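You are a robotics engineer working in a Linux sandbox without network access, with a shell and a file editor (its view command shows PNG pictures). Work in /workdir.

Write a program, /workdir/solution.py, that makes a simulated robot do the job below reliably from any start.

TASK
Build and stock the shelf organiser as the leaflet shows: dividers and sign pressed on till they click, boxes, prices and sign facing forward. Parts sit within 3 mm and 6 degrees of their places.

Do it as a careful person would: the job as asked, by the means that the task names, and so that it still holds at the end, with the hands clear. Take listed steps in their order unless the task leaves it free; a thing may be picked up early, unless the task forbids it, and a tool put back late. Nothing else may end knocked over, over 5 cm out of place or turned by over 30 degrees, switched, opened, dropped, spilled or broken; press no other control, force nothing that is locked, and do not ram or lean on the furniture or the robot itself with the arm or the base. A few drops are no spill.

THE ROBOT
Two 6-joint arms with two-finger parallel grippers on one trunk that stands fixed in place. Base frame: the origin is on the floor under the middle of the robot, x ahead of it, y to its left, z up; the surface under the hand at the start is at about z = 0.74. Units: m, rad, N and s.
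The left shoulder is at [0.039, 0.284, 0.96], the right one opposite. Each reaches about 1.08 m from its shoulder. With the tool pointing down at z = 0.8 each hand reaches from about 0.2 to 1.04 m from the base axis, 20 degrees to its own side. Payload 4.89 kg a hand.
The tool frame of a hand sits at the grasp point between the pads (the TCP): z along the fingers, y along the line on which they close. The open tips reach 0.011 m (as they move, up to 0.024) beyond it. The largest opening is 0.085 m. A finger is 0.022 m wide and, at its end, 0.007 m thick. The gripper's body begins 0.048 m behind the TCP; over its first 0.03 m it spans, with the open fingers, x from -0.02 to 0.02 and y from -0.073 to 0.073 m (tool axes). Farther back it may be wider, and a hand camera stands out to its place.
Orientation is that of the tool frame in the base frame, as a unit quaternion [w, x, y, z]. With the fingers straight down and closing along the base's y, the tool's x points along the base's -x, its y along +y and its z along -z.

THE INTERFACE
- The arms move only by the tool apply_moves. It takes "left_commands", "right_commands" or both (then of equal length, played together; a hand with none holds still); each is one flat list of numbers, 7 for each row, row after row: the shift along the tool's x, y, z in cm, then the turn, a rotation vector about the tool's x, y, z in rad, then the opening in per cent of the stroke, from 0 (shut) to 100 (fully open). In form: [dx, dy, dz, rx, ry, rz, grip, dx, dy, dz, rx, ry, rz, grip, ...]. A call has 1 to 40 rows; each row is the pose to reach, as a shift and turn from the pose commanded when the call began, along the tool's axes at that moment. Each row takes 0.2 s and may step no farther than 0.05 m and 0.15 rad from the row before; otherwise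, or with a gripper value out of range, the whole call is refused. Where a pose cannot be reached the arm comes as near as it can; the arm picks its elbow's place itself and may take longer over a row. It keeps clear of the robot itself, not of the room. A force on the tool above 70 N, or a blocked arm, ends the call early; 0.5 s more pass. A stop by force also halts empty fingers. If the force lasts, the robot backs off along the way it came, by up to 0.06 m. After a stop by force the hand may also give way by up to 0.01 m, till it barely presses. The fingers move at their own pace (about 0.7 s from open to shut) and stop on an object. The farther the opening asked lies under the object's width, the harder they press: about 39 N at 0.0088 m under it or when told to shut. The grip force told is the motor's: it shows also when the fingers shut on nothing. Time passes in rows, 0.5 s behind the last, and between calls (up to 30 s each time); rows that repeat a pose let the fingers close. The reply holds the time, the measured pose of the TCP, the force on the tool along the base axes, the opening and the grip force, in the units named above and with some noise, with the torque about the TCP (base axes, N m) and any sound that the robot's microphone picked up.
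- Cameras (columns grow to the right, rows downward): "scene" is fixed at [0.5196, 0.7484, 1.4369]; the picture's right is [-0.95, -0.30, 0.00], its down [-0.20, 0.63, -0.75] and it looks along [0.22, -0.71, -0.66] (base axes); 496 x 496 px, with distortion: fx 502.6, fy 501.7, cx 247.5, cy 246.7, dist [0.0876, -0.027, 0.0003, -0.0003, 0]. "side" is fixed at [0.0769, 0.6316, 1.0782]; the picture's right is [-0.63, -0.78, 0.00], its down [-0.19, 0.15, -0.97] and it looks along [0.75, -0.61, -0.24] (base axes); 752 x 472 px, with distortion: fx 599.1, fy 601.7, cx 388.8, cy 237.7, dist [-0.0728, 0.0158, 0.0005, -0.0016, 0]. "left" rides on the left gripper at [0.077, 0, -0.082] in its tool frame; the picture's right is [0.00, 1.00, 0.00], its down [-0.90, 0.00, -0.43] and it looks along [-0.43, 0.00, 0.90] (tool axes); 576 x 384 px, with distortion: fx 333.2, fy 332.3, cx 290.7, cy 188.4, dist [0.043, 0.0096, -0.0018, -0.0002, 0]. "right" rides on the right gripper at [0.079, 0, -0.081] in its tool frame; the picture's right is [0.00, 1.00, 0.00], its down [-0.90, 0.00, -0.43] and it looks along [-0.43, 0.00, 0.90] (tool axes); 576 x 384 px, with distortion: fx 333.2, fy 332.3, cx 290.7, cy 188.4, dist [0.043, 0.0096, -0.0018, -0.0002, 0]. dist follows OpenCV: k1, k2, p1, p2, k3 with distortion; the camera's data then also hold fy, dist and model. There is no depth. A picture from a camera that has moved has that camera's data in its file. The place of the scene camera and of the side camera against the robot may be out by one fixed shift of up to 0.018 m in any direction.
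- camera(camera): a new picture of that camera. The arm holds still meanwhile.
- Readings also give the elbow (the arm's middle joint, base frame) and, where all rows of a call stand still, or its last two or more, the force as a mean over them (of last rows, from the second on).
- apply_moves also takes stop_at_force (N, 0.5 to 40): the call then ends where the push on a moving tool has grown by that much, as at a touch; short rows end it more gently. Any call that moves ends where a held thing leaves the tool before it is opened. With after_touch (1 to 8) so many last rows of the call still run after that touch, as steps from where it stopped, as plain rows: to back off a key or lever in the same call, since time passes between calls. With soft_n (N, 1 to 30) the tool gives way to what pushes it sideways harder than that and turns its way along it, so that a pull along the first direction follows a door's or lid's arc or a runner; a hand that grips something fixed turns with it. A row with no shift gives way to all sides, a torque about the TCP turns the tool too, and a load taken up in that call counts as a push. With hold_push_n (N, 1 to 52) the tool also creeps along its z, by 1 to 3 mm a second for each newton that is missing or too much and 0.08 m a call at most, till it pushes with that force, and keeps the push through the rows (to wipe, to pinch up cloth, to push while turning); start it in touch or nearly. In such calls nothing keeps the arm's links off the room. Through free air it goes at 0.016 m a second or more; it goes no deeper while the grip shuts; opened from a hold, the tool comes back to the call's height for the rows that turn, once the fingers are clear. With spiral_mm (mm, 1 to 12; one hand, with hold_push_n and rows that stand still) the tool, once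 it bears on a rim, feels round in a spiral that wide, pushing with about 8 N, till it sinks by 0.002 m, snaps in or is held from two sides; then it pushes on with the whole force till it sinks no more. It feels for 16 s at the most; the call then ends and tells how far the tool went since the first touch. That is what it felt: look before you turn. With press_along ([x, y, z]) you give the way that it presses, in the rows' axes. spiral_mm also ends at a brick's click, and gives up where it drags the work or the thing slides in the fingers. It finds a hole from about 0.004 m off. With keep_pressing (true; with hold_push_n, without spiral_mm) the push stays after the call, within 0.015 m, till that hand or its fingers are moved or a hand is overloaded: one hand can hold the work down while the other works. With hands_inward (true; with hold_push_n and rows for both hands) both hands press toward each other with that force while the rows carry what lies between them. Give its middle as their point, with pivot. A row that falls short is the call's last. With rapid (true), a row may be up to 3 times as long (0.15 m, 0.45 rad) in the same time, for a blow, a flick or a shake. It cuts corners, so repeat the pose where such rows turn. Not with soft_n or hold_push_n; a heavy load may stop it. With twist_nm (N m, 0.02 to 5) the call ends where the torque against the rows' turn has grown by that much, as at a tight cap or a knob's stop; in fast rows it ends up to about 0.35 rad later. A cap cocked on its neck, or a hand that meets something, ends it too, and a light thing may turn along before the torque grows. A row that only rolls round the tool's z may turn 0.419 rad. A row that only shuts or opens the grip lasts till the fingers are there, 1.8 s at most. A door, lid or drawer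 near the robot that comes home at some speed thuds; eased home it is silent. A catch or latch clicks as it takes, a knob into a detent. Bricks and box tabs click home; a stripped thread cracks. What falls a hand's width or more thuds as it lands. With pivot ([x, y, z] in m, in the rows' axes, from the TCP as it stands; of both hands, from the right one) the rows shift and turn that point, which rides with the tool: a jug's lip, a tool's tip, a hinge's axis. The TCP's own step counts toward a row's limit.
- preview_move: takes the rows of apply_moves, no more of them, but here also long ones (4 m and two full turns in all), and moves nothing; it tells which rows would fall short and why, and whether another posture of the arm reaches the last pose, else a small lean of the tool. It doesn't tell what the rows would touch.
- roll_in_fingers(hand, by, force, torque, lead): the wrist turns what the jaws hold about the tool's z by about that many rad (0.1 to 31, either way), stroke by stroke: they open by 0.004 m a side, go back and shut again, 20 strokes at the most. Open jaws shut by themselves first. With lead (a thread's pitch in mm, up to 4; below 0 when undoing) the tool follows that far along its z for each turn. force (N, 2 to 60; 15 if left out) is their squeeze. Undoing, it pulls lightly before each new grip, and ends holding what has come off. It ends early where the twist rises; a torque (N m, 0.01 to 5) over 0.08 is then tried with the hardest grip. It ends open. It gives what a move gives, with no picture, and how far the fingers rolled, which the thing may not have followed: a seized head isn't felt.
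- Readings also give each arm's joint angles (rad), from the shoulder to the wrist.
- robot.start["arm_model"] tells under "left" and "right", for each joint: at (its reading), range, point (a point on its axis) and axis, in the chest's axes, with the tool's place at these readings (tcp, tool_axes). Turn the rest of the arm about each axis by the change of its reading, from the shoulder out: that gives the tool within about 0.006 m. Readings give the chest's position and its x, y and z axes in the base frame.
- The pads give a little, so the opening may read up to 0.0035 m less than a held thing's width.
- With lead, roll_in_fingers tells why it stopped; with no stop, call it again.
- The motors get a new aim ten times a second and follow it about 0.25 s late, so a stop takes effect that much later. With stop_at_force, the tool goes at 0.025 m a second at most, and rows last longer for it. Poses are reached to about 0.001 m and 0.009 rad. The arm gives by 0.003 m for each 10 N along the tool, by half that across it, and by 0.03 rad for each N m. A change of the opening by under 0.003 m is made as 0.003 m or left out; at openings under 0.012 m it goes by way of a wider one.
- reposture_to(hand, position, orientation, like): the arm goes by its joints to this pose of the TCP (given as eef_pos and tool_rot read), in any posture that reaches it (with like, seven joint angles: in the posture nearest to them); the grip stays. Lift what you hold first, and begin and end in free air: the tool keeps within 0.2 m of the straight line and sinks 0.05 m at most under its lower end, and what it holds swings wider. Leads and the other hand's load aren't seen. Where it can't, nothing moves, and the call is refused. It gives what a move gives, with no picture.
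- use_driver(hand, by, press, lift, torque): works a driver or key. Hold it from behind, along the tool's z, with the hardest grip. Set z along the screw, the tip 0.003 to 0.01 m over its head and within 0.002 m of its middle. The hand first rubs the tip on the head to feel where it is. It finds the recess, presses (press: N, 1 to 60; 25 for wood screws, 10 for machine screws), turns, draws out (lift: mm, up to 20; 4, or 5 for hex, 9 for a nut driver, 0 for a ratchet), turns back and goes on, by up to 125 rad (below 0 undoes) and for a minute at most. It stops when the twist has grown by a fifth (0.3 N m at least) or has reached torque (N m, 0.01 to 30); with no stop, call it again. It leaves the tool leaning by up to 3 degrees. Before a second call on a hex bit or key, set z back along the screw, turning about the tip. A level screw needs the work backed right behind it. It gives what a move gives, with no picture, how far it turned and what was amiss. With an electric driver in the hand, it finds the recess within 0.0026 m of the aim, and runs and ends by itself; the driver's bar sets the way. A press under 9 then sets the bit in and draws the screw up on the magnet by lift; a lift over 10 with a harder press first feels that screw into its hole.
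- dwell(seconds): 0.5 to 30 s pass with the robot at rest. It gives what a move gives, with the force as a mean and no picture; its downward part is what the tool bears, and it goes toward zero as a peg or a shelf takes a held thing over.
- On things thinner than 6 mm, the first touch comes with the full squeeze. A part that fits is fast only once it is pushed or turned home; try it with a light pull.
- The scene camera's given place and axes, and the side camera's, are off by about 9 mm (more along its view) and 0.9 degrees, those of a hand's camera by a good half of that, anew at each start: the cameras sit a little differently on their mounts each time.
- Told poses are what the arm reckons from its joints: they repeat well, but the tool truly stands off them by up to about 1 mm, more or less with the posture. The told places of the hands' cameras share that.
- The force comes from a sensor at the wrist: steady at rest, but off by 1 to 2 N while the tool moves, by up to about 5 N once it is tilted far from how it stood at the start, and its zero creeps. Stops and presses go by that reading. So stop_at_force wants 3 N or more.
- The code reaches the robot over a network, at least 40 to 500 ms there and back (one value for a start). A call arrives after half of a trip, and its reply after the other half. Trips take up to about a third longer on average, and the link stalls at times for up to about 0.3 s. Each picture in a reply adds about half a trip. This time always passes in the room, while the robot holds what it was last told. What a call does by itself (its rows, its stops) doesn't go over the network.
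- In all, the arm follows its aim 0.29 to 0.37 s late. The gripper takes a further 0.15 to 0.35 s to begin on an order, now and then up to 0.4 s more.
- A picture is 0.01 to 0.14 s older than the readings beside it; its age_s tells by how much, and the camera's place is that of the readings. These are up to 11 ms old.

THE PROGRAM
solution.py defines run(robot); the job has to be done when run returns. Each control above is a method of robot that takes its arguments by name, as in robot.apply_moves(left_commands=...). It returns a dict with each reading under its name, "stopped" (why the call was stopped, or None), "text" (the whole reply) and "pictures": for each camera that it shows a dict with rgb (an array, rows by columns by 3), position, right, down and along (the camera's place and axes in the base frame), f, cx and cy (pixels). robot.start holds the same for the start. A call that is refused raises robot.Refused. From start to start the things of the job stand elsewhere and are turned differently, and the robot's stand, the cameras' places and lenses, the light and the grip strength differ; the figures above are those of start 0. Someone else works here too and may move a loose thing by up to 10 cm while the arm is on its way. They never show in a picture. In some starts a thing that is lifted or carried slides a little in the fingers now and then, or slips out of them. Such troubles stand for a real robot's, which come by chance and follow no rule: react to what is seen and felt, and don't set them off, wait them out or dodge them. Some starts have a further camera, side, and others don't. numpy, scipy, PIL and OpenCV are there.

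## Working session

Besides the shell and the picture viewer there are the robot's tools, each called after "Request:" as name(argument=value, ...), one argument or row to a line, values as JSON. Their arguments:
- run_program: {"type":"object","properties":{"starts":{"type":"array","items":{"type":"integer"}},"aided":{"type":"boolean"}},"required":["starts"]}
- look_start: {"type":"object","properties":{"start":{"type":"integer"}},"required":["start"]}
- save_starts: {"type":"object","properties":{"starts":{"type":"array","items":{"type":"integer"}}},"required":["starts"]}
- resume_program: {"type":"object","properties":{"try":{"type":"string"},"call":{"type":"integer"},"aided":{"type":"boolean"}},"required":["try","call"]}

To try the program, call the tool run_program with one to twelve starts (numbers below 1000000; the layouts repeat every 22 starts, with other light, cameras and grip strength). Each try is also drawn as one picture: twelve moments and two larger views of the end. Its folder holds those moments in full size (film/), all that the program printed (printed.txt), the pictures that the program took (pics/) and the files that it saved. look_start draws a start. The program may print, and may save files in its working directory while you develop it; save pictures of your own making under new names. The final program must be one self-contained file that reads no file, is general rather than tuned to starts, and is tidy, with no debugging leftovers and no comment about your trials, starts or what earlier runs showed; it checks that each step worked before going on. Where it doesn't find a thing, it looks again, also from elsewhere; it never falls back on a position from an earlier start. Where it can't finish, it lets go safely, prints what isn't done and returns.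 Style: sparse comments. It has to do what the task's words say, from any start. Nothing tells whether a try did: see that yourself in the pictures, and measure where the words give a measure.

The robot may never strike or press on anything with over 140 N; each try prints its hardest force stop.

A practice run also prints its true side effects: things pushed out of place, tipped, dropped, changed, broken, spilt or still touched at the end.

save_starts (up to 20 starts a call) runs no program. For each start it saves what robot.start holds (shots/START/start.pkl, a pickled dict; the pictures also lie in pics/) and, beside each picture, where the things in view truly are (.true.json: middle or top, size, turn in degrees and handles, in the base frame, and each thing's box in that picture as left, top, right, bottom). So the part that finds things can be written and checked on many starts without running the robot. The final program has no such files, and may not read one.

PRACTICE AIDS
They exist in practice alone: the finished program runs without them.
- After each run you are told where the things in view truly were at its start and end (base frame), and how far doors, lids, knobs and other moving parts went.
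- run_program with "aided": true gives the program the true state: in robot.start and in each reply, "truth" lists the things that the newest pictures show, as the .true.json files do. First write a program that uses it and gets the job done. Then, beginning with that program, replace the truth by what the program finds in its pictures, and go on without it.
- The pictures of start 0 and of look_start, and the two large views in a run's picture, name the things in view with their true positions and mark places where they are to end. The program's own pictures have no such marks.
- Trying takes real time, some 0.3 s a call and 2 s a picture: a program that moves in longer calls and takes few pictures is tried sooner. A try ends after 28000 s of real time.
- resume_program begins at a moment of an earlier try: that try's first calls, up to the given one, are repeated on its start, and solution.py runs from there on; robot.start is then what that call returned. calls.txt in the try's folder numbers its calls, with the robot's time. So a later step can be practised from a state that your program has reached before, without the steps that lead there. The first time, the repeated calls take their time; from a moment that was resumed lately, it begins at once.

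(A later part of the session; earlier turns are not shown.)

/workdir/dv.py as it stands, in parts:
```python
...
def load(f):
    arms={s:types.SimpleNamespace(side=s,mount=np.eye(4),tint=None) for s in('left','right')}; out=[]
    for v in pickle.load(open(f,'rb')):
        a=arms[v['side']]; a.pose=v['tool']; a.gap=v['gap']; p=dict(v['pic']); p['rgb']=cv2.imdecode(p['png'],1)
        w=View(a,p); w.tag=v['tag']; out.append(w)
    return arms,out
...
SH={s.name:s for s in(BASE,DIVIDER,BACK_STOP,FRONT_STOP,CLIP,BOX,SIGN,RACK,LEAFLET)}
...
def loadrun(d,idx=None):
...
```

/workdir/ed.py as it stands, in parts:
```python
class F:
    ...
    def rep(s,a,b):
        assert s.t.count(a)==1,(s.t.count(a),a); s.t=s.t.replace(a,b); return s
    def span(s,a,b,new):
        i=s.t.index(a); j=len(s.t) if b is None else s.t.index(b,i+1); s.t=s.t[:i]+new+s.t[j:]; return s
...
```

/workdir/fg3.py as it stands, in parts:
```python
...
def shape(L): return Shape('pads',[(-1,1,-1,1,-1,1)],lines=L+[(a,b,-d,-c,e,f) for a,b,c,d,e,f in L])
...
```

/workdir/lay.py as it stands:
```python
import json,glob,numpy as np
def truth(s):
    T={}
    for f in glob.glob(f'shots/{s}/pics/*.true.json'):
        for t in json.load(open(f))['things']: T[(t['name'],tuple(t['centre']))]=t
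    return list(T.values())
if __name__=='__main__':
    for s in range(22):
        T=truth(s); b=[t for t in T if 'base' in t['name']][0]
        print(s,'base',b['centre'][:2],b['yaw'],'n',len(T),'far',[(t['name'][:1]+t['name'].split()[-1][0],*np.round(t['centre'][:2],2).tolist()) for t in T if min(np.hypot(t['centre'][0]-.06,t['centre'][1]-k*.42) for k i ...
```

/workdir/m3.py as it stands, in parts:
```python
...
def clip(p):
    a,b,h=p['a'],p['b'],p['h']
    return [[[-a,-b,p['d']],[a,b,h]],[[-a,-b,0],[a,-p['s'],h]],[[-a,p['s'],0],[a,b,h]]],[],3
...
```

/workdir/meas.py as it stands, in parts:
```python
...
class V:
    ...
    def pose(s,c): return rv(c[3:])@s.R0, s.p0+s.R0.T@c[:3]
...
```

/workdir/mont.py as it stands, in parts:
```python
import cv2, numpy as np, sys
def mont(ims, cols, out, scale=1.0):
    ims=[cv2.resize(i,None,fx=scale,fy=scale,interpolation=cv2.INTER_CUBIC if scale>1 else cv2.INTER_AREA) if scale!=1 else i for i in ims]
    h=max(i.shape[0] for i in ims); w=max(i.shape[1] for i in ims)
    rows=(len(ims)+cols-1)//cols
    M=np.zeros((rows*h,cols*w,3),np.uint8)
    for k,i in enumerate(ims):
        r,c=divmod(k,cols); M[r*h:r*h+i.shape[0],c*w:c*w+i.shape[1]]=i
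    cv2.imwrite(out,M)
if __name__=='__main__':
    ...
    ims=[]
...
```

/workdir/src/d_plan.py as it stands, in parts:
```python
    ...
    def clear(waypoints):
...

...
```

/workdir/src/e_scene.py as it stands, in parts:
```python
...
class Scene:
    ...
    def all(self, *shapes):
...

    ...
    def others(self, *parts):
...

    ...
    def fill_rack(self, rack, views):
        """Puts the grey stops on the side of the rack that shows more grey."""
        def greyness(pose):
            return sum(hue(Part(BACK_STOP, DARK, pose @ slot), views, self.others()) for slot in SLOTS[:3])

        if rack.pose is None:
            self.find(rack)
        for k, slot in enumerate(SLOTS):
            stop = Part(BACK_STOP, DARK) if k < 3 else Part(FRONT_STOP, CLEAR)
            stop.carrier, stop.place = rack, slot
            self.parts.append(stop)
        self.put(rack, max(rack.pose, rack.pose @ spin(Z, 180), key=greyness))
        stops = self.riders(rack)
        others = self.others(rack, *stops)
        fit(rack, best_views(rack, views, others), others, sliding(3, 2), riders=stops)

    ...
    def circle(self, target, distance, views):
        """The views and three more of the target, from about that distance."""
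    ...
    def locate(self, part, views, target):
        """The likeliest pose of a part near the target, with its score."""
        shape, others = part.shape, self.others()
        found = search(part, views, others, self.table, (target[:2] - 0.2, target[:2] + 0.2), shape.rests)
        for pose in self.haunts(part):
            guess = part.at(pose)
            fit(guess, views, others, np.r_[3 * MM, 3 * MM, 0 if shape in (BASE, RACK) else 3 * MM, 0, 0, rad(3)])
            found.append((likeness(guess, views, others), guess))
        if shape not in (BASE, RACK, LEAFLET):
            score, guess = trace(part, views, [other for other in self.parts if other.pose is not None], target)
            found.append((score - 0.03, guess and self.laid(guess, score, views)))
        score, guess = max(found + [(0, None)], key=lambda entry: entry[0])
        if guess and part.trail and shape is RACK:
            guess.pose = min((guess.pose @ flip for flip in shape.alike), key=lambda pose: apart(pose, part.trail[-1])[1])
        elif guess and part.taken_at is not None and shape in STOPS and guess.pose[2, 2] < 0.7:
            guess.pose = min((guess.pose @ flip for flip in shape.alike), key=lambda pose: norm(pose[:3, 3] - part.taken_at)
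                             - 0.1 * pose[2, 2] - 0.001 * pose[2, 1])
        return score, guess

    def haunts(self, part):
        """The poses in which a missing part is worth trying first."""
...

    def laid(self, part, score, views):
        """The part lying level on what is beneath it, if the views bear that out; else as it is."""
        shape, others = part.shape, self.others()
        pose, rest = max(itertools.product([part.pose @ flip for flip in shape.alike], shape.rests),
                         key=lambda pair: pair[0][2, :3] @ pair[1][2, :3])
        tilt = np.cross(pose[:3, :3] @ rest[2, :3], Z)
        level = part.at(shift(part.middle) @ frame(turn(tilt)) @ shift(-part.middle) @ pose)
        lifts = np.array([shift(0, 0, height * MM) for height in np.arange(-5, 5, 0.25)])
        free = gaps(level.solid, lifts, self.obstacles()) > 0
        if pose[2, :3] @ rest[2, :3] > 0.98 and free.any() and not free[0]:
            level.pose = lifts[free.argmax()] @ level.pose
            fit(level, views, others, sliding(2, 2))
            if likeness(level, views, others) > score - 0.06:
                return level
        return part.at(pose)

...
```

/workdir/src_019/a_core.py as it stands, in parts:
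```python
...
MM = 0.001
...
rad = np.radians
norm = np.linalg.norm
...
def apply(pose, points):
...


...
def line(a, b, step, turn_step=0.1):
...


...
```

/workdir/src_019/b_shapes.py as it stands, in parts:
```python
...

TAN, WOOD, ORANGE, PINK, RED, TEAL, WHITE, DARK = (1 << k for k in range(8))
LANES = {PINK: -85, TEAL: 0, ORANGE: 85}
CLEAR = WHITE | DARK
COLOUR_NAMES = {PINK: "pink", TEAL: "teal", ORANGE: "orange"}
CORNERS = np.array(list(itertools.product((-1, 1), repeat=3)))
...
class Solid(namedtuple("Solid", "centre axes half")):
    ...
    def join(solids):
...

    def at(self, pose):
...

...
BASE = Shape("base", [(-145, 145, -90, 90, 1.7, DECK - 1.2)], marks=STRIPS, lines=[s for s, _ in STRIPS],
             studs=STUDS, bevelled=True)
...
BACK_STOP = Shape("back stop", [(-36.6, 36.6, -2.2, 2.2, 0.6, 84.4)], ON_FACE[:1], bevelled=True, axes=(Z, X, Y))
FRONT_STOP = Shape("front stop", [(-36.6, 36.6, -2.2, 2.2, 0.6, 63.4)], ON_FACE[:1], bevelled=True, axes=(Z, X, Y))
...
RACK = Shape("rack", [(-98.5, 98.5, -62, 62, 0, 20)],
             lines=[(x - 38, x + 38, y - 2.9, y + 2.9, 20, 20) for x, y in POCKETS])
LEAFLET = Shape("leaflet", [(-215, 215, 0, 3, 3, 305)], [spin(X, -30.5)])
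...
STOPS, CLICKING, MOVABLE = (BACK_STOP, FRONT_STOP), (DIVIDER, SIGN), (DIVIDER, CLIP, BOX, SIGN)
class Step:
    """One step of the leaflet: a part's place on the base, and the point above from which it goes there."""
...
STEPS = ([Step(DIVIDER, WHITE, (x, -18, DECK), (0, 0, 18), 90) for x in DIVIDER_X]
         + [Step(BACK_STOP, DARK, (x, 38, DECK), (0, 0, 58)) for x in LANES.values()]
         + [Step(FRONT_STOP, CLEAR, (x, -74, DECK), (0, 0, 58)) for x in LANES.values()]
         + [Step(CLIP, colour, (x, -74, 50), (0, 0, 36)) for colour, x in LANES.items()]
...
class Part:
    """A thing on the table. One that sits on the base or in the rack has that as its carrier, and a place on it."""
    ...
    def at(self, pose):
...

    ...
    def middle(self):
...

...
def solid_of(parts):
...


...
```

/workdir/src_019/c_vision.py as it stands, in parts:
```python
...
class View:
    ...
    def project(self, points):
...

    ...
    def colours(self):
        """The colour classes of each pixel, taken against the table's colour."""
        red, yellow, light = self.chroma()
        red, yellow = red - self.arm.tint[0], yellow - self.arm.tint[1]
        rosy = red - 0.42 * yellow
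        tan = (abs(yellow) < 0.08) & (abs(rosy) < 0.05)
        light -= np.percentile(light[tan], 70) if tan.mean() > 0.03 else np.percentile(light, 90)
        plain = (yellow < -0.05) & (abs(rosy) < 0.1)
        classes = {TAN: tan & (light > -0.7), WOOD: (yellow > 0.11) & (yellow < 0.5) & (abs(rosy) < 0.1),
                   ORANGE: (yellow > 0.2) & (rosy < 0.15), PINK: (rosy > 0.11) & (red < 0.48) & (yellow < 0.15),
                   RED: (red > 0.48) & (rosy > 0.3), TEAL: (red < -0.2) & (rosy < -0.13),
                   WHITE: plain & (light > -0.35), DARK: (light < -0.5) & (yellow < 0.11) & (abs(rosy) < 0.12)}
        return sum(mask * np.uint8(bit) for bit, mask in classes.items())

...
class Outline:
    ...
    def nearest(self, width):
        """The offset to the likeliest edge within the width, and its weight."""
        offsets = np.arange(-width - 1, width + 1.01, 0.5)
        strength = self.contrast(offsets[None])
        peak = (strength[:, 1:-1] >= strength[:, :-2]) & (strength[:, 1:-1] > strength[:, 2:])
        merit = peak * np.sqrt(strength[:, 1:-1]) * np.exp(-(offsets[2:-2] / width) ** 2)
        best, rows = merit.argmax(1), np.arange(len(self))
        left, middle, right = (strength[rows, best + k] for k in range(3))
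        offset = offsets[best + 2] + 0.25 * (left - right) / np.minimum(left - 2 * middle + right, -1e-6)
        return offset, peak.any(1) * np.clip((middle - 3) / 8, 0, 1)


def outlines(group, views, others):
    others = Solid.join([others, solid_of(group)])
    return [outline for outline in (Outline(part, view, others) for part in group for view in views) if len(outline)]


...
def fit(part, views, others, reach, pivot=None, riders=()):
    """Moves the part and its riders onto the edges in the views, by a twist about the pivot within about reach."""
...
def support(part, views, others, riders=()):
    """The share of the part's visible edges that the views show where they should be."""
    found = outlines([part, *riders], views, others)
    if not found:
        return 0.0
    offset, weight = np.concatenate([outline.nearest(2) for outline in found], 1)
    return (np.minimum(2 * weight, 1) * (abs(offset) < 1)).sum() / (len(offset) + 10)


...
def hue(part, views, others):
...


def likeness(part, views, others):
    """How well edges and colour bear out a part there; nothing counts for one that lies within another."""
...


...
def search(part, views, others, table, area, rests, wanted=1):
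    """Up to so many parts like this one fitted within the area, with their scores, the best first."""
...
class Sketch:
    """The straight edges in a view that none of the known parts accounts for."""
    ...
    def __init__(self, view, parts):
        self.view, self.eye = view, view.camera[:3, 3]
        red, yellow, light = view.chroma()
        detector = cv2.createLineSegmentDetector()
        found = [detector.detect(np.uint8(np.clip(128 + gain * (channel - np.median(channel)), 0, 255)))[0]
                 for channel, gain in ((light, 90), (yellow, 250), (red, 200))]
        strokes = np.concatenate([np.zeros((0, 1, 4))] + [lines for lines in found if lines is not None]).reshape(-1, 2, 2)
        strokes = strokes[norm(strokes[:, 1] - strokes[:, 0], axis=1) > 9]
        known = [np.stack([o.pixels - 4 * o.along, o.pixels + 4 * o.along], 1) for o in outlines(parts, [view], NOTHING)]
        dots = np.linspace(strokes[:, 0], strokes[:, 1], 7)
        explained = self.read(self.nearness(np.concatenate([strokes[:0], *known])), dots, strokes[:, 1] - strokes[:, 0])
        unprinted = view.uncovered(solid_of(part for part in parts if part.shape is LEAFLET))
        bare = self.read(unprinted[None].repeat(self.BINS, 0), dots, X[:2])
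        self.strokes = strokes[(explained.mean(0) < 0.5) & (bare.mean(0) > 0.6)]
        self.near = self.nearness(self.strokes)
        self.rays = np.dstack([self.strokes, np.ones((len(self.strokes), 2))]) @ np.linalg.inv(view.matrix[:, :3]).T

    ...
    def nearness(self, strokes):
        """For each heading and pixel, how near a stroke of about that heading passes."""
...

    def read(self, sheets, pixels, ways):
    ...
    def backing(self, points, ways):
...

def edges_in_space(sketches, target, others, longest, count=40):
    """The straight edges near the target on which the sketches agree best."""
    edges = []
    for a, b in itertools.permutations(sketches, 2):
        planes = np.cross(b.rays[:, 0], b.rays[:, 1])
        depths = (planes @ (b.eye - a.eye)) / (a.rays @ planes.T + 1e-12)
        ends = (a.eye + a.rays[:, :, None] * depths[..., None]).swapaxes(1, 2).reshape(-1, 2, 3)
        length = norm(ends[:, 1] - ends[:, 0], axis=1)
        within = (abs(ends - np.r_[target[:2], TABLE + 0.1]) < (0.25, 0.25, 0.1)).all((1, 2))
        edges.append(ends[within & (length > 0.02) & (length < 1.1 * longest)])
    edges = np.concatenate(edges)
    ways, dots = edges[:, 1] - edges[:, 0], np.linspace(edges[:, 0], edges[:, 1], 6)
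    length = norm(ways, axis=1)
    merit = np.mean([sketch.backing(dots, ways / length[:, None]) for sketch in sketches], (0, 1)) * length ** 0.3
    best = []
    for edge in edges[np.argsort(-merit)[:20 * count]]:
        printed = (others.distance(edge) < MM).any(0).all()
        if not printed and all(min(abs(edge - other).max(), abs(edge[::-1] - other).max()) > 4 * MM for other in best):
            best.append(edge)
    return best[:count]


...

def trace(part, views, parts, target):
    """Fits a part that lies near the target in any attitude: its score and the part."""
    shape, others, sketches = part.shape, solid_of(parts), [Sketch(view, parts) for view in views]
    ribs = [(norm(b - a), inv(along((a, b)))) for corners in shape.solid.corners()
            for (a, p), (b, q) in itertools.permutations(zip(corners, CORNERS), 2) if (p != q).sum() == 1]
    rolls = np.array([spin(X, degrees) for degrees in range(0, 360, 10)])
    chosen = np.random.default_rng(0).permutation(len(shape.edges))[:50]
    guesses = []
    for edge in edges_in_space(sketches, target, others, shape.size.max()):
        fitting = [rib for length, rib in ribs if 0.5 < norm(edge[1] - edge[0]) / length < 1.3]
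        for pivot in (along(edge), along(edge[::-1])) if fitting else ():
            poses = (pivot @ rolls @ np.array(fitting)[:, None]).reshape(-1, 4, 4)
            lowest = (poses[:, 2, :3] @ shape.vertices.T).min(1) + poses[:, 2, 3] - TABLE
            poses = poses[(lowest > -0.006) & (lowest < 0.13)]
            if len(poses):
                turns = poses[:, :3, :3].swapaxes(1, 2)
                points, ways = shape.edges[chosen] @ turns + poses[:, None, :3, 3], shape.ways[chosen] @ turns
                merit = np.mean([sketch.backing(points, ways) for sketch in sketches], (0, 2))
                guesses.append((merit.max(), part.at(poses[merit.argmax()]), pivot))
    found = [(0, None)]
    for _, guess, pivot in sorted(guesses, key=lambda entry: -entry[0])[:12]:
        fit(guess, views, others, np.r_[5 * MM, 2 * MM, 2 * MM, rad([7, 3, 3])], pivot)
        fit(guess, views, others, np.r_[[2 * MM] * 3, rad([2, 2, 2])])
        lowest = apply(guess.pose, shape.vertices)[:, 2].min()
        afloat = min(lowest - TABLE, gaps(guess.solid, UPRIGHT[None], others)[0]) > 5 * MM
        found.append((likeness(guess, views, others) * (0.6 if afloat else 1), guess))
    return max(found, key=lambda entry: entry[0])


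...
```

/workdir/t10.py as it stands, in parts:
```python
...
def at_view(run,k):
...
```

```bash
cd /workdir; cat sv.py | head -30; cat > t18.py <<'EOF'
"""dataset of find rounds: tmp/cases.pkl = (run, views, shape, colour, truth centre or None, logged middle, logged score, round)"""
import glob,re,pickle,numpy as np
out=[]
for d in sorted(glob.glob('runs/01[4-9]_*')+glob.glob('runs/0[2-9][0-9]_*')):
    L=[l for l in open(d+'/log.txt') if '] found' in l]
    if not L: continue
    raw=pickle.load(open(d+'/views.pkl','rb')); prev=None
    for l in L:
        ks=[int(x) for x in re.findall(r' v(\d+)',l)]; m=re.search(r'v\d+ ([a-z ]+?) \[(.*?)\] \[.*\] ([\d.]+)',l)
        if not m or not ks: continue
        name=m[1]; st=raw[ks[-1]]['state']; T={}
        for k in ks:
            for t in raw[k]['truth']:
                if all(w in t['name'] for w in name.split()): T[tuple(np.round(t['centre'],2))]=t
        known=[p[2][:3,3] for p in st['parts'] if p[2] is not None and p[0] in name]
        out.append(dict(run=d[5:],ks=ks,name=name,T=list(T.values()),mid=np.array(m[2].split(),float),score=float(m[3])))
pickle.dump(out,open('tmp/cases.pkl','wb')); print(len(out))
EOF
python3 t18.py; cat > t19.py <<'EOF'
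from t10 import *
import builtins; P=builtins.print
C=pickle.load(open('tmp/cases.pkl','rb')); RAW={}
def raw(run):
    if run not in RAW: RAW.clear(); RAW[run]=pickle.load(open(f'runs/{run}/views.pkl','rb'))
    return RAW[run]
def lost_truth(c):
    st=raw(c['run'])[c['ks'][-1]]['state']; known=[apply(p[2],SH[p[0]].centre) for p in st['parts'] if p[2] is not None and p[0] in c['name']]
    return [t for t in c['T'] if all(norm(k-t['centre'])>.008 for k in known)]
if __name__=='__main__':
    last=None
    for i,c in enumerate(C):
        if 'stop' not in c['name']: continue
        T=lost_truth(c); e=min([norm(c['mid']-t['centre']) for t in T]+[9]); key=(c['run'],str([t['centre'] for t in T]),len(c['ks']),e<.008)
        if key!=last and T: P(i,c['run'][:3]+c['run'][9:],c['ks'][0],len(c['ks']),c['name'][0],T[0]['centre'],T[0]['tilt'],'OK ' if e<.008 else f'{e*1e3:.0f}',c['score'])
        last=key
EOF
python3 t19.py
```

```text
"""sv.py run idx cols scale [crop x0,y0,x1,y1] [raw]: green=fit, red=expected"""
from dv import *
W=loadrun(sys.argv[1],eval(sys.argv[2])); sc=float(sys.argv[4]); ims=[]
crop=eval(sys.argv[5]) if len(sys.argv)>5 else None
for k,w in W.items():
    im=cv2.resize(np.uint8((255*(w.image.clip(0,255)/255)**.8)[...,::-1]),None,fx=sc,fy=sc,interpolation=cv2.INTER_CUBIC)
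    if 'raw' not in sys.argv:
      for (tag,p,ref),told in {f[0][0]:f for f in zip(w.fits,w.tolds)}.values():
        w.told=told
        o=solid_of(rest_of(w,p,ref))
        for q,c in(((p.at(ref),(0,0,255)),) if 'ref' in sys.argv else ())+((p,(0,255,0)),):
            for u in Outline(q,w,Solid.join([o,q.solid])).pixels: cv2.circle(im,tuple(np.round((u+.5)*sc-.5).astype(int)),1 if sc>1.2 else 0,c,-1)
    if crop: im=im[int(crop[1]*sc):int(crop[3]*sc),int(crop[0]*sc):int(crop[2]*sc)].copy()
    cv2.putText(im,f"{k} "+' '.join(f[0] for f in w.fits),(2,16),0,.6,(0,255,255),2); ims.append(im)
mont(ims,int(sys.argv[3]),'tmp/a.png')
387
5 01418 76 3 b [0.769, 0.283, 0.787] 2 OK  0.8
6 01418 85 3 b [0.701, 0.271, 0.791] 36 OK  0.84
7 01418 97 3 b [0.848, 0.038, 0.814] 48 234 0.53
8 01418 97 6 b [0.848, 0.038, 0.814] 48 284 0.56
9 01418 103 3 b [0.848, 0.038, 0.814] 48 327 0.85
12 01418 109 6 b [0.848, 0.038, 0.814] 48 333 0.71
13 01418 115 3 b [0.848, 0.038, 0.814] 48 291 0.68
14 01418 115 6 b [0.848, 0.038, 0.814] 48 333 0.74
15 01418 121 3 b [0.848, 0.038, 0.814] 48 291 0.54
16 01418 121 6 b [0.848, 0.038, 0.814] 48 334 0.73
17 01418 127 3 b [0.848, 0.038, 0.814] 48 305 0.72
18 01418 127 6 b [0.848, 0.038, 0.814] 48 333 0.73
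19 01418 133 3 b [0.848, 0.038, 0.814] 48 295 0.53
20 01418 133 6 b [0.848, 0.038, 0.814] 48 285 0.52
21 01418 151 3 b [0.848, 0.038, 0.814] 48 321 0.81
23 01418 154 6 b [0.848, 0.038, 0.814] 48 319 0.83
24 01418 160 3 b [0.848, 0.038, 0.814] 48 292 0.54
25 01418 160 6 b [0.848, 0.038, 0.814] 48 319 0.87
26 01418 166 3 b [0.848, 0.038, 0.814] 48 313 0.74
27 01418 166 6 b [0.848, 0.038, 0.814] 48 319 0.82
28 01418 172 3 b [0.848, 0.038, 0.814] 48 289 0.57
29 01418 172 6 b [0.848, 0.038, 0.814] 48 320 0.85
30 01418 178 3 b [0.848, 0.038, 0.814] 48 315 0.67
31 01418 178 6 b [0.848, 0.038, 0.814] 48 325 0.58
32 01418 184 3 b [0.848, 0.038, 0.814] 48 300 0.66
33 01418 184 6 b [0.848, 0.038, 0.814] 48 459 0.63
34 01518 1 3 b [0.843, 0.038, 0.823] 33 OK  0.78
35 01518 1 6 b [0.843, 0.038, 0.823] 33 OK  0.75
36 01518 13 3 f [0.707, 0.376, 0.776] 5 OK  0.72
37 01518 13 6 f [0.707, 0.376, 0.776] 5 OK  0.66
38 01518 13 9 f [0.707, 0.376, 0.776] 5 OK  0.59
39 01518 32 3 f [0.663, 0.369, 0.776] 6 OK  0.68
40 01518 32 6 f [0.663, 0.369, 0.776] 6 OK  0.84
41 01518 44 3 f [0.749, 0.384, 0.776] 0 OK  0.87
59 0160 106 3 f [0.847, 0.156, 0.742] 90 OK  0.73
60 0160 106 6 f [0.847, 0.156, 0.742] 90 OK  0.69
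61 0160 106 9 f [0.847, 0.156, 0.742] 90 OK  0.73
95 01621 96 3 f [0.743, 0.376, 0.762] 90 OK  0.85
96 01621 113 3 f [0.754, 0.335, 0.762] 90 OK  0.88
99 0163 85 3 f [0.678, 0.439, 0.776] 5 OK  0.76
100 0163 85 6 f [0.678, 0.439, 0.776] 5 OK  0.73
101 0163 97 3 f [0.725, 0.399, 0.762] 90 OK  0.88
145 02029 89 3 b [0.798, 0.307, 0.786] 6 OK  0.64
146 02029 89 6 b [0.798, 0.307, 0.786] 6 OK  0.89
147 02029 96 3 b [0.836, 0.326, 0.756] 84 OK  0.86
148 02029 105 3 b [0.82, 0.278, 0.758] 103 OK  0.86
149 02029 109 3 b [0.807, 0.258, 0.762] 100 OK  0.88
151 02029 116 3 b [0.707, 0.316, 0.786] 6 OK  0.92
152 02029 124 3 b [0.807, 0.258, 0.762] 100 OK  0.91
172 02030 76 3 b [0.843, -0.001, 0.779] 52 OK  0.73
173 02030 76 6 b [0.843, -0.001, 0.779] 52 OK  0.68
174 02030 76 9 b [0.843, -0.001, 0.779] 52 OK  0.62
175 02030 91 3 b [0.702, 0.117, 0.785] 78 OK  0.72
176 02030 91 6 b [0.702, 0.117, 0.785] 78 OK  0.64
177 02030 91 9 b [0.702, 0.117, 0.785] 78 OK  0.64
178 02030 106 3 b [0.712, 0.175, 0.756] 110 OK  0.74
179 02030 106 6 b [0.712, 0.175, 0.756] 110 OK  0.66
180 02030 106 9 b [0.712, 0.175, 0.756] 110 OK  0.66
181 02030 124 3 f [0.827, 0.305, 0.783] 15 OK  0.68
182 02030 124 6 f [0.827, 0.305, 0.783] 15 OK  0.71
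183 02030 136 3 f [0.719, 0.2, 0.759] 107 OK  0.85
184 02030 140 3 f [0.743, 0.168, 0.762] 90 OK  0.66
185 02030 140 6 f [0.743, 0.168, 0.762] 90 OK  0.71
186 02030 153 3 f [0.674, 0.172, 0.742] 90 OK  0.54
187 02030 153 6 f [0.674, 0.172, 0.742] 90 OK  0.5
188 02030 153 9 f [0.674, 0.172, 0.742] 90 OK  0.56
232 02031 78 3 b [0.62, -0.08, 0.037] 90 774 0.35
233 02031 78 6 b [0.62, -0.08, 0.037] 90 795 0.35
234 02031 78 9 b [0.62, -0.08, 0.037] 90 769 0.36
235 02031 99 3 b [0.62, -0.08, 0.037] 90 968 0.67
236 02031 99 6 b [0.62, -0.08, 0.037] 90 968 0.67
237 02031 113 3 b [0.779, -0.033, 0.78] 90 OK  0.88
238 02031 121 3 b [0.62, -0.08, 0.037] 90 796 0.34
239 02031 121 6 b [0.62, -0.08, 0.037] 90 798 0.41
240 02031 121 9 b [0.62, -0.08, 0.037] 90 777 0.33
241 02031 142 3 b [0.62, -0.08, 0.037] 90 970 0.68
242 02031 142 6 b [0.62, -0.08, 0.037] 90 905 0.65
243 02031 148 3 b [0.62, -0.08, 0.037] 90 796 0.33
244 02031 148 6 b [0.62, -0.08, 0.037] 90 798 0.39
245 02031 148 9 b [0.62, -0.08, 0.037] 90 782 0.46
246 02031 169 3 b [0.62, -0.08, 0.037] 90 970 0.75
248 02031 172 6 b [0.62, -0.08, 0.037] 90 797 0.37
249 02031 172 9 b [0.62, -0.08, 0.037] 90 763 0.38
250 02031 193 3 b [0.62, -0.08, 0.037] 90 969 0.73
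252 02031 196 6 b [0.62, -0.08, 0.037] 90 796 0.41
253 02031 196 9 b [0.62, -0.08, 0.037] 90 773 0.63
254 02031 205 3 b [0.62, -0.08, 0.037] 90 794 0.36
255 02031 205 6 b [0.62, -0.08, 0.037] 90 776 0.51
256 02031 205 9 b [0.62, -0.08, 0.037] 90 766 0.48
257 02031 226 3 b [0.62, -0.08, 0.037] 90 970 0.74
259 02031 229 6 b [0.62, -0.08, 0.037] 90 795 0.38
260 02031 229 9 b [0.62, -0.08, 0.037] 90 795 0.32
261 02031 250 3 b [0.62, -0.08, 0.037] 90 969 0.74
263 02031 253 6 b [0.62, -0.08, 0.037] 90 730 0.4
264 02031 253 9 b [0.62, -0.08, 0.037] 90 731 0.42
265 02031 274 3 b [0.62, -0.08, 0.037] 90 970 0.68
266 02031 274 6 b [0.62, -0.08, 0.037] 90 968 0.66
267 02031 280 3 b [0.62, -0.08, 0.037] 90 794 0.34
268 02031 280 6 b [0.62, -0.08, 0.037] 90 736 0.54
269 02031 280 9 b [0.62, -0.08, 0.037] 90 763 0.43
270 02031 301 3 b [0.62, -0.08, 0.037] 90 969 0.73
272 02031 304 6 b [0.62, -0.08, 0.037] 90 776 0.28
273 02031 304 9 b [0.62, -0.08, 0.037] 90 795 0.24
274 02031 325 3 b [0.62, -0.08, 0.037] 90 970 0.69
275 02031 325 6 b [0.62, -0.08, 0.037] 90 900 0.69
276 02031 331 3 b [0.62, -0.08, 0.037] 90 793 0.41
277 02031 331 6 b [0.62, -0.08, 0.037] 90 732 0.47
278 02031 331 9 b [0.62, -0.08, 0.037] 90 777 0.29
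279 02031 352 3 b [0.62, -0.08, 0.037] 90 969 0.7
281 02031 355 6 b [0.62, -0.08, 0.037] 90 796 0.35
282 02031 355 9 b [0.62, -0.08, 0.037] 90 769 0.36
283 02031 376 3 b [0.62, -0.08, 0.037] 90 901 0.74
285 02031 379 6 b [0.62, -0.08, 0.037] 90 795 0.25
286 02031 379 9 b [0.62, -0.08, 0.037] 90 783 0.31
287 02031 400 3 b [0.62, -0.08, 0.037] 90 969 0.72
289 02031 403 6 b [0.62, -0.08, 0.037] 90 734 0.38
290 02031 403 9 b [0.62, -0.08, 0.037] 90 793 0.34
291 02031 424 3 b [0.62, -0.08, 0.037] 90 901 0.7
293 02031 427 6 b [0.62, -0.08, 0.037] 90 764 0.51
294 02031 427 9 b [0.62, -0.08, 0.037] 90 764 0.44
295 02031 448 3 b [0.62, -0.08, 0.037] 90 900 0.72
301 02032 76 3 b [0.705, 0.274, 0.754] 106 243 0.59
302 02032 76 6 b [0.705, 0.274, 0.754] 106 OK  0.3
303 02032 76 9 b [0.705, 0.274, 0.754] 106 245 0.3
304 02032 97 3 b [0.705, 0.274, 0.754] 106 747 0.19
305 02032 97 6 b [0.705, 0.274, 0.754] 106 744 0.15
306 02032 115 3 b [0.705, 0.274, 0.754] 106 655 0.34
308 02032 137 3 b [0.621, 0.235, 0.742] 90 246 0.49
309 02032 137 6 b [0.621, 0.235, 0.742] 90 OK  0.53
310 02032 137 9 b [0.621, 0.235, 0.742] 90 OK  0.52
311 02032 158 3 b [0.621, 0.235, 0.742] 90 725 0.18
312 02032 158 6 b [0.621, 0.235, 0.742] 90 722 0.13
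313 02032 176 3 b [0.621, 0.235, 0.742] 90 892 0.19
314 02032 189 3 b [0.621, 0.235, 0.742] 90 OK  0.74
315 02032 198 3 b [0.621, 0.235, 0.742] 90 OK  0.91
316 02032 202 3 b [0.614, 0.241, 0.742] 90 OK  0.9
317 02032 206 3 b [0.821, 0.096, 0.779] 52 OK  0.73
318 02032 206 6 b [0.821, 0.096, 0.779] 52 OK  0.78
319 02032 212 3 b [0.821, 0.096, 0.779] 52 OK  0.79
330 02129 0 3 b [0.807, 0.258, 0.762] 100 OK  0.89
331 02129 3 3 b [0.857, 0.276, 0.742] 90 OK  0.94
332 02129 6 3 b [0.887, 0.301, 0.742] 90 OK  0.98
333 02129 18 3 f [0.763, 0.373, 0.762] 90 OK  0.88
334 02129 22 3 f [0.717, 0.411, 0.776] 0 OK  0.87
336 02129 37 3 f [0.809, 0.4, 0.776] 6 219 0.47
337 02129 37 6 f [0.809, 0.4, 0.776] 6 219 0.47
338 02129 37 9 f [0.809, 0.4, 0.776] 6 OK  0.79
339 02129 47 3 f [0.766, 0.17, 0.806] 45 137 0.46
340 02129 47 6 f [0.766, 0.17, 0.806] 45 119 0.42
341 02129 47 9 f [0.766, 0.17, 0.806] 45 171 0.41
342 02129 68 3 f [0.766, 0.17, 0.806] 45 844 0.27
343 02129 68 6 f [0.766, 0.17, 0.806] 45 811 0.36
344 02129 86 3 f [0.766, 0.17, 0.806] 45 806 0.24
347 02129 107 6 f [0.766, 0.17, 0.806] 45 OK  0.72
348 02129 114 3 f [0.745, 0.09, 0.794] 77 170 0.53
349 02129 114 6 f [0.745, 0.09, 0.794] 77 89 0.4
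350 02129 114 9 f [0.745, 0.09, 0.794] 77 89 0.37
351 02129 135 3 f [0.745, 0.09, 0.794] 77 719 0.39
352 02129 135 6 f [0.745, 0.09, 0.794] 77 723 0.27
353 02129 153 3 f [0.745, 0.09, 0.794] 77 196 0.57
355 02129 157 6 f [0.745, 0.09, 0.794] 77 OK  0.71
356 02129 163 3 f [0.789, 0.082, 0.754] 90 OK  0.78
368 02232 0 3 b [0.821, 0.096, 0.779] 52 OK  0.73
369 02232 0 6 b [0.821, 0.096, 0.779] 52 OK  0.75
370 02232 6 3 b [0.816, 0.095, 0.776] 58 OK  0.88
371 02232 9 3 b [0.812, 0.094, 0.776] 58 OK  0.88
```

```bash
cd /workdir; cat > t20.py <<'EOF'
from t19 import *
def case(i):
    c=C[i]; job,arm=at_view(c['run'],c['ks'][-1]); V=list(loadrun(c['run'],c['ks']).values())
    part=next(p for p in job.parts if p.pose is None and str(p)==c['name']); return job,part,V
def found_pose(i):
    c=C[i]; return [f for f in raw(c['run'])[c['ks'][-1]]['fits'] if f[0]=='found'][0][3]
if __name__=='__main__':
  for i,j in((339,347),(340,347),(348,355),(349,355),(336,338),(301,302),(302,302),(308,309),(309,309),(186,188)):
    job,part,V=case(i); g=part.at(found_pose(j)); o=job.others()
    fit(g,V,o,np.r_[[3*MM]*3,rad([3,3,3])]); known=[p for p in job.parts if p.pose is not None]; S=[Sketch(v,known) for v in V]
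    pts,ways=apply(g.pose,g.shape.edges),g.shape.ways@g.pose[:3,:3].T
    P(i,g.middle.round(3),f'sup {support(g,V,o):.2f} hue {hue(g,V,o):.2f}',[f'{support(g,[v],o):.2f}/{s.backing(pts,ways).mean():.2f}' for v,s in zip(V,S)])
EOF
python3 t20.py; grep -n 'def loadrun' -A14 dv.py
```

```text
339 [0.765 0.169 0.807] sup 0.82 hue 0.85 ['0.90/0.39', '0.79/0.27', '0.67/0.20']
340 [0.765 0.169 0.806] sup 0.78 hue 0.78 ['0.90/0.39', '0.81/0.27', '0.69/0.21', '0.79/0.11', '0.40/0.22', '0.63/0.42']
348 [0.743 0.091 0.796] sup 0.81 hue 0.74 ['0.66/0.24', '0.80/0.23', '0.75/0.14']
349 [0.743 0.091 0.796] sup 0.78 hue 0.75 ['0.65/0.24', '0.79/0.23', '0.75/0.14', '0.00/0.00', '0.00/0.00', '0.00/0.00']
336 [0.808 0.401 0.776] sup 0.84 hue 0.36 ['0.84/0.48', '0.77/0.28', '0.73/0.23']
301 [0.705 0.274 0.756] sup 0.90 hue 0.14 ['0.92/0.92', '0.84/0.78', '0.83/0.83']
302 [0.705 0.274 0.754] sup 0.86 hue 0.15 ['0.66/0.91', '0.86/0.80', '0.89/0.83', '0.00/0.04', '0.87/0.57', '0.00/0.00']
308 [0.622 0.235 0.744] sup 0.93 hue 0.25 ['0.86/0.33', '0.89/0.85', '0.85/0.55']
309 [0.622 0.235 0.744] sup 0.91 hue 0.25 ['0.86/0.34', '0.89/0.84', '0.85/0.55', '0.00/0.00', '0.74/0.48', '0.00/0.00']
186 [0.674 0.173 0.742] sup 0.56 hue 0.98 ['0.69/0.77', '0.26/0.79', '0.67/0.89']
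31:def loadrun(d,idx=None):
32-    raw=pickle.load(open(f'runs/{d}/views.pkl','rb')); out={}
33-    for k in (range(len(raw)) if idx is None else idx):
34-        v=raw[k]; st=v['state']; m,t=raw[-1]['state']['arms'][v['side']][:2]
35-        if st['arms'][v['side']][1] is not None and k>30: m=st['arms'][v['side']][0]
36-        a=types.SimpleNamespace(side=v['side'],mount=m,tint=t,pose=v['tool'],gap=v['gap']); p=dict(v['pic']); p['rgb']=cv2.imdecode(p['png'],1)
37-        w=View(a,p); w.parts=[]
38-        for n,c,pose,place in st['parts']:
39-            q=Part(SH[n],c,pose); q.place=place
40-            if pose is not None: w.parts.append(q)
41-        w.table=Solid(*st['table']); w.fits=[(f[0],Part(SH[f[1]],f[2],f[3]),f[4]) for f in v.get('fits',[])]; w.tolds=[f[-1] for f in v.get('fits',[])]; w.n=k; out[k]=w
42-    return out
43-def rest_of(w,part,ref):
44-    c=[q for q in w.parts if q.shape is part.shape and q.colour==part.colour]
45-    me=min(c,key=lambda q:norm(q.middle-part.at(ref).middle)) if c else None
```

```bash
cd /workdir; cat > t21.py <<'EOF'
from t20 import *
ims=[]
for i,j in eval(sys.argv[1]):
    job,part,V=case(i); g=part.at(found_pose(j)); known=[p for p in job.parts if p.pose is not None]; S=[Sketch(v,known) for v in V[:3]]
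    for v,s in zip(V,S):
        sc=3.2; im=cv2.resize(np.uint8((255*(v.image.clip(0,255)/255)**.7)[...,::-1]),None,fx=sc,fy=sc,interpolation=cv2.INTER_CUBIC)
        for a,b in ((s.strokes+.5)*sc).astype(int): cv2.line(im,tuple(a),tuple(b),(0,0,255),1)
        for u in v.project(apply(g.pose,g.shape.vertices))[0]: cv2.circle(im,tuple(((u+.5)*sc).astype(int)),2,(0,255,0),-1)
        c=(v.project(g.middle)[0]*sc).astype(int); im=cv2.copyMakeBorder(im,250,250,250,250,0); ims.append(im[c[1]+50:c[1]+450,c[0]+30:c[0]+470])
mont(ims,3,'tmp/a.png')
EOF
python3 t21.py '[(339,347),(348,355)]'
```

```text
(no output)
```

View /workdir/tmp/a.png

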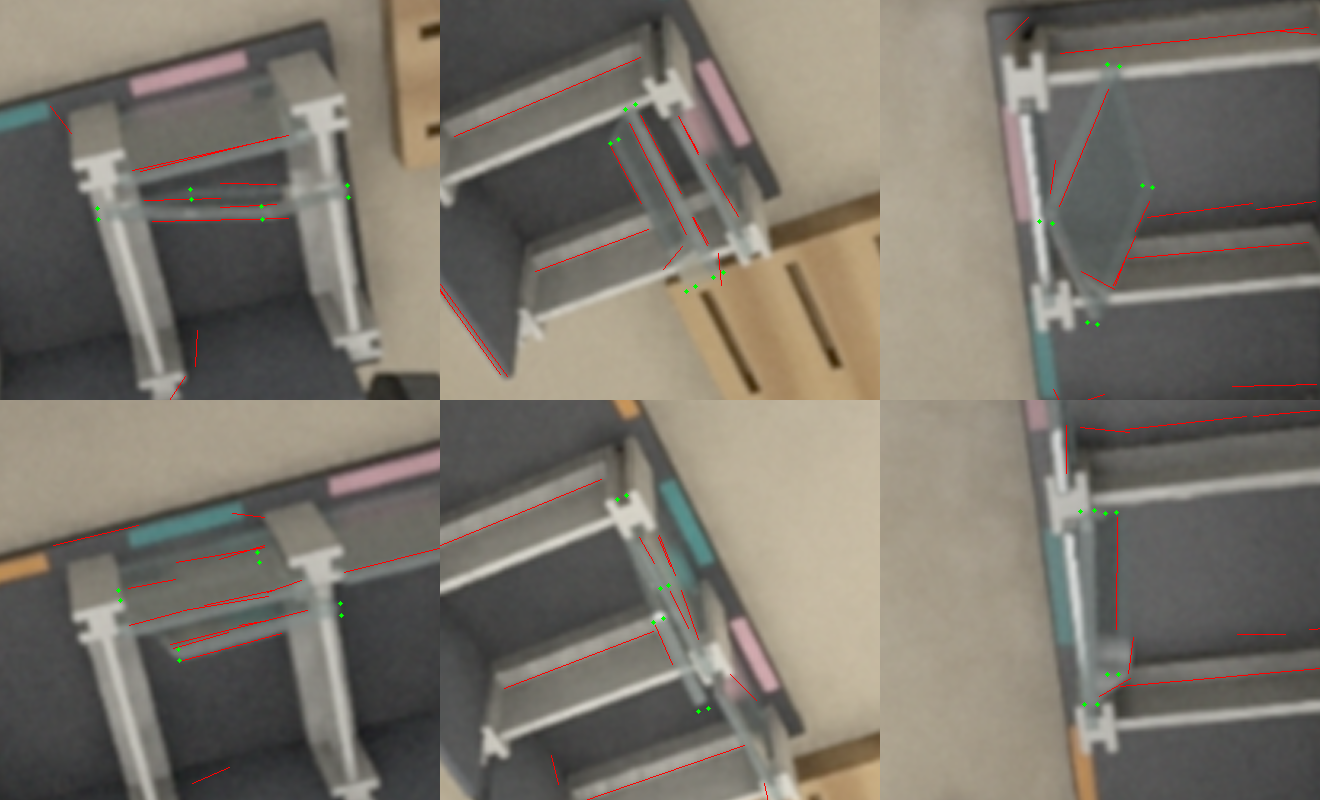

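```bash
cd /workdir; cat > t22.py <<'EOF'
"""evaluate locate on the dataset: python3 t22.py tag [filter] [half]"""
from t20 import *
def chosen(flt):
    seen={}
    for i,c in enumerate(C):
        if not re.search(flt,c['name']) or 'rack' in c['name'] or 'base' in c['name'] or c['run']=='014_start18' and i>8: continue
        T=lost_truth(c); key=(c['run'],c['name'],str([np.round(t['centre'],2) for t in T]))
        if not T and 'stop' not in c['name'] and not('box' in c['name'] or 'clip' in c['name']): key=(c['run'],c['name'],str(c['mid'].round(2)))
        seen[key]=seen.get(key,0)+1
        if seen[key]<=(4 if 'stop' in c['name'] else 1): yield i,c,T
import re
if __name__=='__main__':
    out={}; half=int(sys.argv[3]) if len(sys.argv)>3 else None
    for n,(i,c,T) in enumerate(chosen(sys.argv[2])):
        if half is not None and n%2!=half: continue
        try: job,part,V=case(i)
        except StopIteration: continue
        cams=np.array([v.camera for v in V[-3:]]); A=[np.eye(3)-np.outer(k[:3,2],k[:3,2]) for k in cams]; target=np.linalg.solve(sum(A),sum(a@k[:3,3] for a,k in zip(A,cams)))
        t0=time.time(); s,g=job.locate(part,V,target)
        ref=[t['centre'] for t in T] if T or 'stop' in c['name'] else [c['mid']]
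        e=min([norm(g.middle-r) for r in ref]+[9]) if g else 9; d=min([norm(target-r) for r in ref]+[9])
        out[i]=(c['name'],s,e,d,time.time()-t0,c['score'],min([norm(c['mid']-r) for r in ref]+[9]))
    pickle.dump(out,open(f'tmp/ev_{sys.argv[1]}{half}.pkl','wb'))
EOF
cat > ev.sh <<'EOF'
python3 t22.py $1 "$2" 0 & python3 t22.py $1 "$2" 1; wait
python3 - <<E
import pickle,numpy as np
o={**pickle.load(open('tmp/ev_${1}0.pkl','rb')),**pickle.load(open('tmp/ev_${1}1.pkl','rb'))}
ok=sorted((round(v[1]*100),i) for i,v in o.items() if v[2]<.008); bad=sorted(((round(v[1]*100),i,v[3]<.16) for i,v in o.items() if v[2]>=.008),reverse=True)
print('ok',len(ok),'median',ok[len(ok)//2][0],' '.join(f'{s}:{i}' for s,i in ok[:14])); print('false',len(bad),'near',sum(b[2] for b in bad),' '.join(f'{s}:{i}'+'*'*n for s,i,n in bad[:26])); print('time',np.mean([v[4] for v in o.values()]).round(1))
E
EOF
export OMP_NUM_THREADS=1 OPENBLAS_NUM_THREADS=1; time sh ev.sh old stop
```

```text
ok 71 median 78 30:302 50:187 52:310 53:309 54:186 56:188 59:38 62:174 64:145 64:176 64:177 66:37 66:179 66:180Traceback (most recent call last):
  File "<stdin>", line 4, in <module>
  File "<stdin>", line 4, in <genexpr>
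TypeError: can't multiply sequence by non-int of type 'numpy.bool'

real	2m47.811s
user	5m27.856s
sys	0m3.450s
```

```bash
cd /workdir; sed -i "s/'\*'\*n for/'*'*int(n) for/" ev.sh; cat > tmp/e.py <<'EOF'
from ed import *
with F('src/b_shapes.py') as f:
    f.rep('''TAN, WOOD, ORANGE, PINK, RED, TEAL, WHITE, DARK = (1 << k for k in range(8))''','''TAN, WOOD, ORANGE, PINK, RED, TEAL, WHITE, DARK, PLAIN = (1 << k for k in range(9))''')
    f.rep('CLEAR = WHITE | DARK\n','GREY = PLAIN | DARK\n')
    f.rep('Step(BACK_STOP, DARK,','Step(BACK_STOP, GREY,'); f.rep('Step(FRONT_STOP, CLEAR,','Step(FRONT_STOP, GREY,')
with F('src/c_vision.py') as f:
    f.rep('''                   WHITE: plain & (light > -0.35), DARK: (light < -0.5) & (yellow < 0.11) & (abs(rosy) < 0.12)}
        return sum(mask * np.uint8(bit)''','''                   WHITE: plain & (light > -0.35), DARK: (light < -0.5) & (yellow < 0.11) & (abs(rosy) < 0.12),
                   PLAIN: plain}
        return sum(mask * np.uint16(bit)''')
    f.rep('''        found = [detector.detect(np.uint8(np.clip(128 + gain * (channel - np.median(channel)), 0, 255)))[0]
                 for channel, gain in ((light, 90), (yellow, 250), (red, 200))]
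''','''        channels = 90 * light, 250 * yellow, 200 * red, 240 * (light - cv2.GaussianBlur(light, (0, 0), 6))
        found = [detector.detect(np.uint8(np.clip(128 + channel - np.median(channel), 0, 255)))[0] for channel in channels]
''')
    f.rep('''        explained = self.read(self.nearness(np.concatenate([strokes[:0], *known])), dots, strokes[:, 1] - strokes[:, 0])
''','''        self.known = self.nearness(np.concatenate([strokes[:0], *known]))
        explained = self.read(self.known, dots, strokes[:, 1] - strokes[:, 0])
''')
    f.rep('''def edges_in_space(''','''def credit(part, sketches, others):
    """The part's likeness, less if it rests on edges that known parts account for."""
    hits = fresh = 0
    for sketch in sketches:
        for outline in outlines([part], [sketch.view], others):
            shown = outline.shown()
            hits, fresh = hits + shown.sum(), fresh + shown @ (1 - sketch.read(sketch.known, outline.pixels, outline.along))
    return likeness(part, [sketch.view for sketch in sketches], others) * min(1, fresh / (hits + 1) / 0.55)


def edges_in_space(''')
    f.rep('''def outlines(group''','''    def shown(self):
        """For each point, how well an edge shows right there."""
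        offset, weight = self.nearest(2)
        return np.minimum(2 * weight, 1) * (abs(offset) < 1)


def outlines(group''')
    f.rep('''/ 8, 0, 1)


    def shown''','''/ 8, 0, 1)

    def shown''')
    f.rep('''    found = outlines([part, *riders], views, others)
    if not found:
        return 0.0
    offset, weight = np.concatenate([outline.nearest(2) for outline in found], 1)
    return (np.minimum(2 * weight, 1) * (abs(offset) < 1)).sum() / (len(offset) + 10)
''','''    found = outlines([part, *riders], views, others)
    return sum(outline.shown().sum() for outline in found) / (sum(map(len, found)) + 10)
''')
    f.rep('''def trace(part, views, parts, target):''','''def trace(part, sketches, others, target):''')
    f.rep('''    shape, others, sketches = part.shape, solid_of(parts), [Sketch(view, parts) for view in views]
''','''    shape, views = part.shape, [sketch.view for sketch in sketches]
''')
    f.rep('found.append((likeness(guess, views, others) * (0.6','found.append((credit(guess, sketches, others) * (0.6')
with F('src/e_scene.py') as f:
    f.rep('Part(BACK_STOP, DARK) if k < 3 else Part(FRONT_STOP, CLEAR)','Part(BACK_STOP if k < 3 else FRONT_STOP, GREY)')
    f.span('''        found = search(part, views, others, self.table, (target[:2] - 0.2''','''        score, guess = max(found + [(0, None)]''','''        sketches = [Sketch(view, [other for other in self.parts if other.pose is not None]) for view in views]
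        area = np.maximum(target[:2] - 0.2, self.area()[0]), np.minimum(target[:2] + 0.2, self.area()[1])
        guesses = [guess for _, guess in search(part, views, others, self.table, area, shape.rests)]
        for pose in self.haunts(part):
            guesses.append(part.at(pose))
            reach = np.r_[3 * MM, 3 * MM, 3 * MM * (shape not in (BASE, RACK)), rad([7 * (shape in STOPS), 0, 3])]
            fit(guesses[-1], views, others, reach, pose if shape in STOPS else None)
        found = [(credit(guess, sketches, others), guess) for guess in guesses]
        if shape not in (BASE, RACK, LEAFLET):
            score, guess = trace(part, sketches, others, target)
            found.append((score - 0.03, guess and self.laid(guess, views)))
''')
    f.rep('def laid(self, part, score, views):','def laid(self, part, views):')
    f.rep('if likeness(level, views, others) > score - 0.06:','if likeness(level, views, others) > likeness(part, views, others) - 0.06:')
EOF
cp tmp/e.py e_.py; python3 e_.py; cat ed.py; grep -n 'CLEAR' src/*.py *.py | cut -c1-120; grep -n 'def area' -A4 src/e_scene.py; grep -n "found = \[(credit" -B8 -A8 src/e_scene.py
```

```text
class F:
    def __init__(s,p): s.p='/workdir/'+p; s.t=open(s.p).read()
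    def rep(s,a,b):
        assert s.t.count(a)==1,(s.t.count(a),a); s.t=s.t.replace(a,b); return s
    def span(s,a,b,new):
        i=s.t.index(a); j=len(s.t) if b is None else s.t.index(b,i+1); s.t=s.t[:i]+new+s.t[j:]; return s
    def __enter__(s): return s
    def __exit__(s,e,*a):
        if e is None: open(s.p,'w').write(s.t)
e_.py:4:    f.rep('CLEAR = WHITE | DARK\n','GREY = PLAIN | DARK\n')
e_.py:5:    f.rep('Step(BACK_STOP, DARK,','Step(BACK_STOP, GREY,'); f.rep('Step(FRONT_STOP, CLEAR,','Step(FRONT_STOP, GR
e_.py:58:    f.rep('Part(BACK_STOP, DARK) if k < 3 else Part(FRONT_STOP, CLEAR)','Part(BACK_STOP if k < 3 else FRONT_STO
solution.py:240:CLEAR = WHITE | DARK
solution.py:392:         + [Step(FRONT_STOP, CLEAR, (x, -74, DECK), (0, 0, 58)) for x in LANES.values()]
solution.py:1421:            stop = Part(BACK_STOP, DARK) if k < 3 else Part(FRONT_STOP, CLEAR)
t6.py:48:        st=pickle.load(open(f'tmp/survey{s}.pkl','rb')); job.parts=[Part(SH[n],CLEAR if n=='front stop' else c,
t6.py:53:        for sl in SLOTS: job.parts.append(Part(BACK_STOP,DARK,rack.pose@sl) if sl[0,3]*k>0 else Part(FRONT_STOP
160:    def area(self, margin=0.0):
161-        corners = self.table.corners()[0, :, :2]
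162-        return corners.min(0) + margin, corners.max(0) - margin
163-
164-    def inset(self, points):
260-        shape, others = part.shape, self.others()
261-        sketches = [Sketch(view, [other for other in self.parts if other.pose is not None]) for view in views]
262-        area = np.maximum(target[:2] - 0.2, self.area()[0]), np.minimum(target[:2] + 0.2, self.area()[1])
263-        guesses = [guess for _, guess in search(part, views, others, self.table, area, shape.rests)]
264-        for pose in self.haunts(part):
265-            guesses.append(part.at(pose))
266-            reach = np.r_[3 * MM, 3 * MM, 3 * MM * (shape not in (BASE, RACK)), rad([7 * (shape in STOPS), 0, 3])]
267-            fit(guesses[-1], views, others, reach, pose if shape in STOPS else None)
268:        found = [(credit(guess, sketches, others), guess) for guess in guesses]
269-        if shape not in (BASE, RACK, LEAFLET):
270-            score, guess = trace(part, sketches, others, target)
271-            found.append((score - 0.03, guess and self.laid(guess, views)))
272-        score, guess = max(found + [(0, None)], key=lambda entry: entry[0])
273-        if guess and part.trail and shape is RACK:
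274-            guess.pose = min((guess.pose @ flip for flip in shape.alike), key=lambda pose: apart(pose, part.trail[-1])[1])
275-        elif guess and part.taken_at is not None and shape in STOPS and guess.pose[2, 2] < 0.7:
276-            guess.pose = min((guess.pose @ flip for flip in shape.alike), key=lambda pose: norm(pose[:3, 3] - part.taken_at)
```

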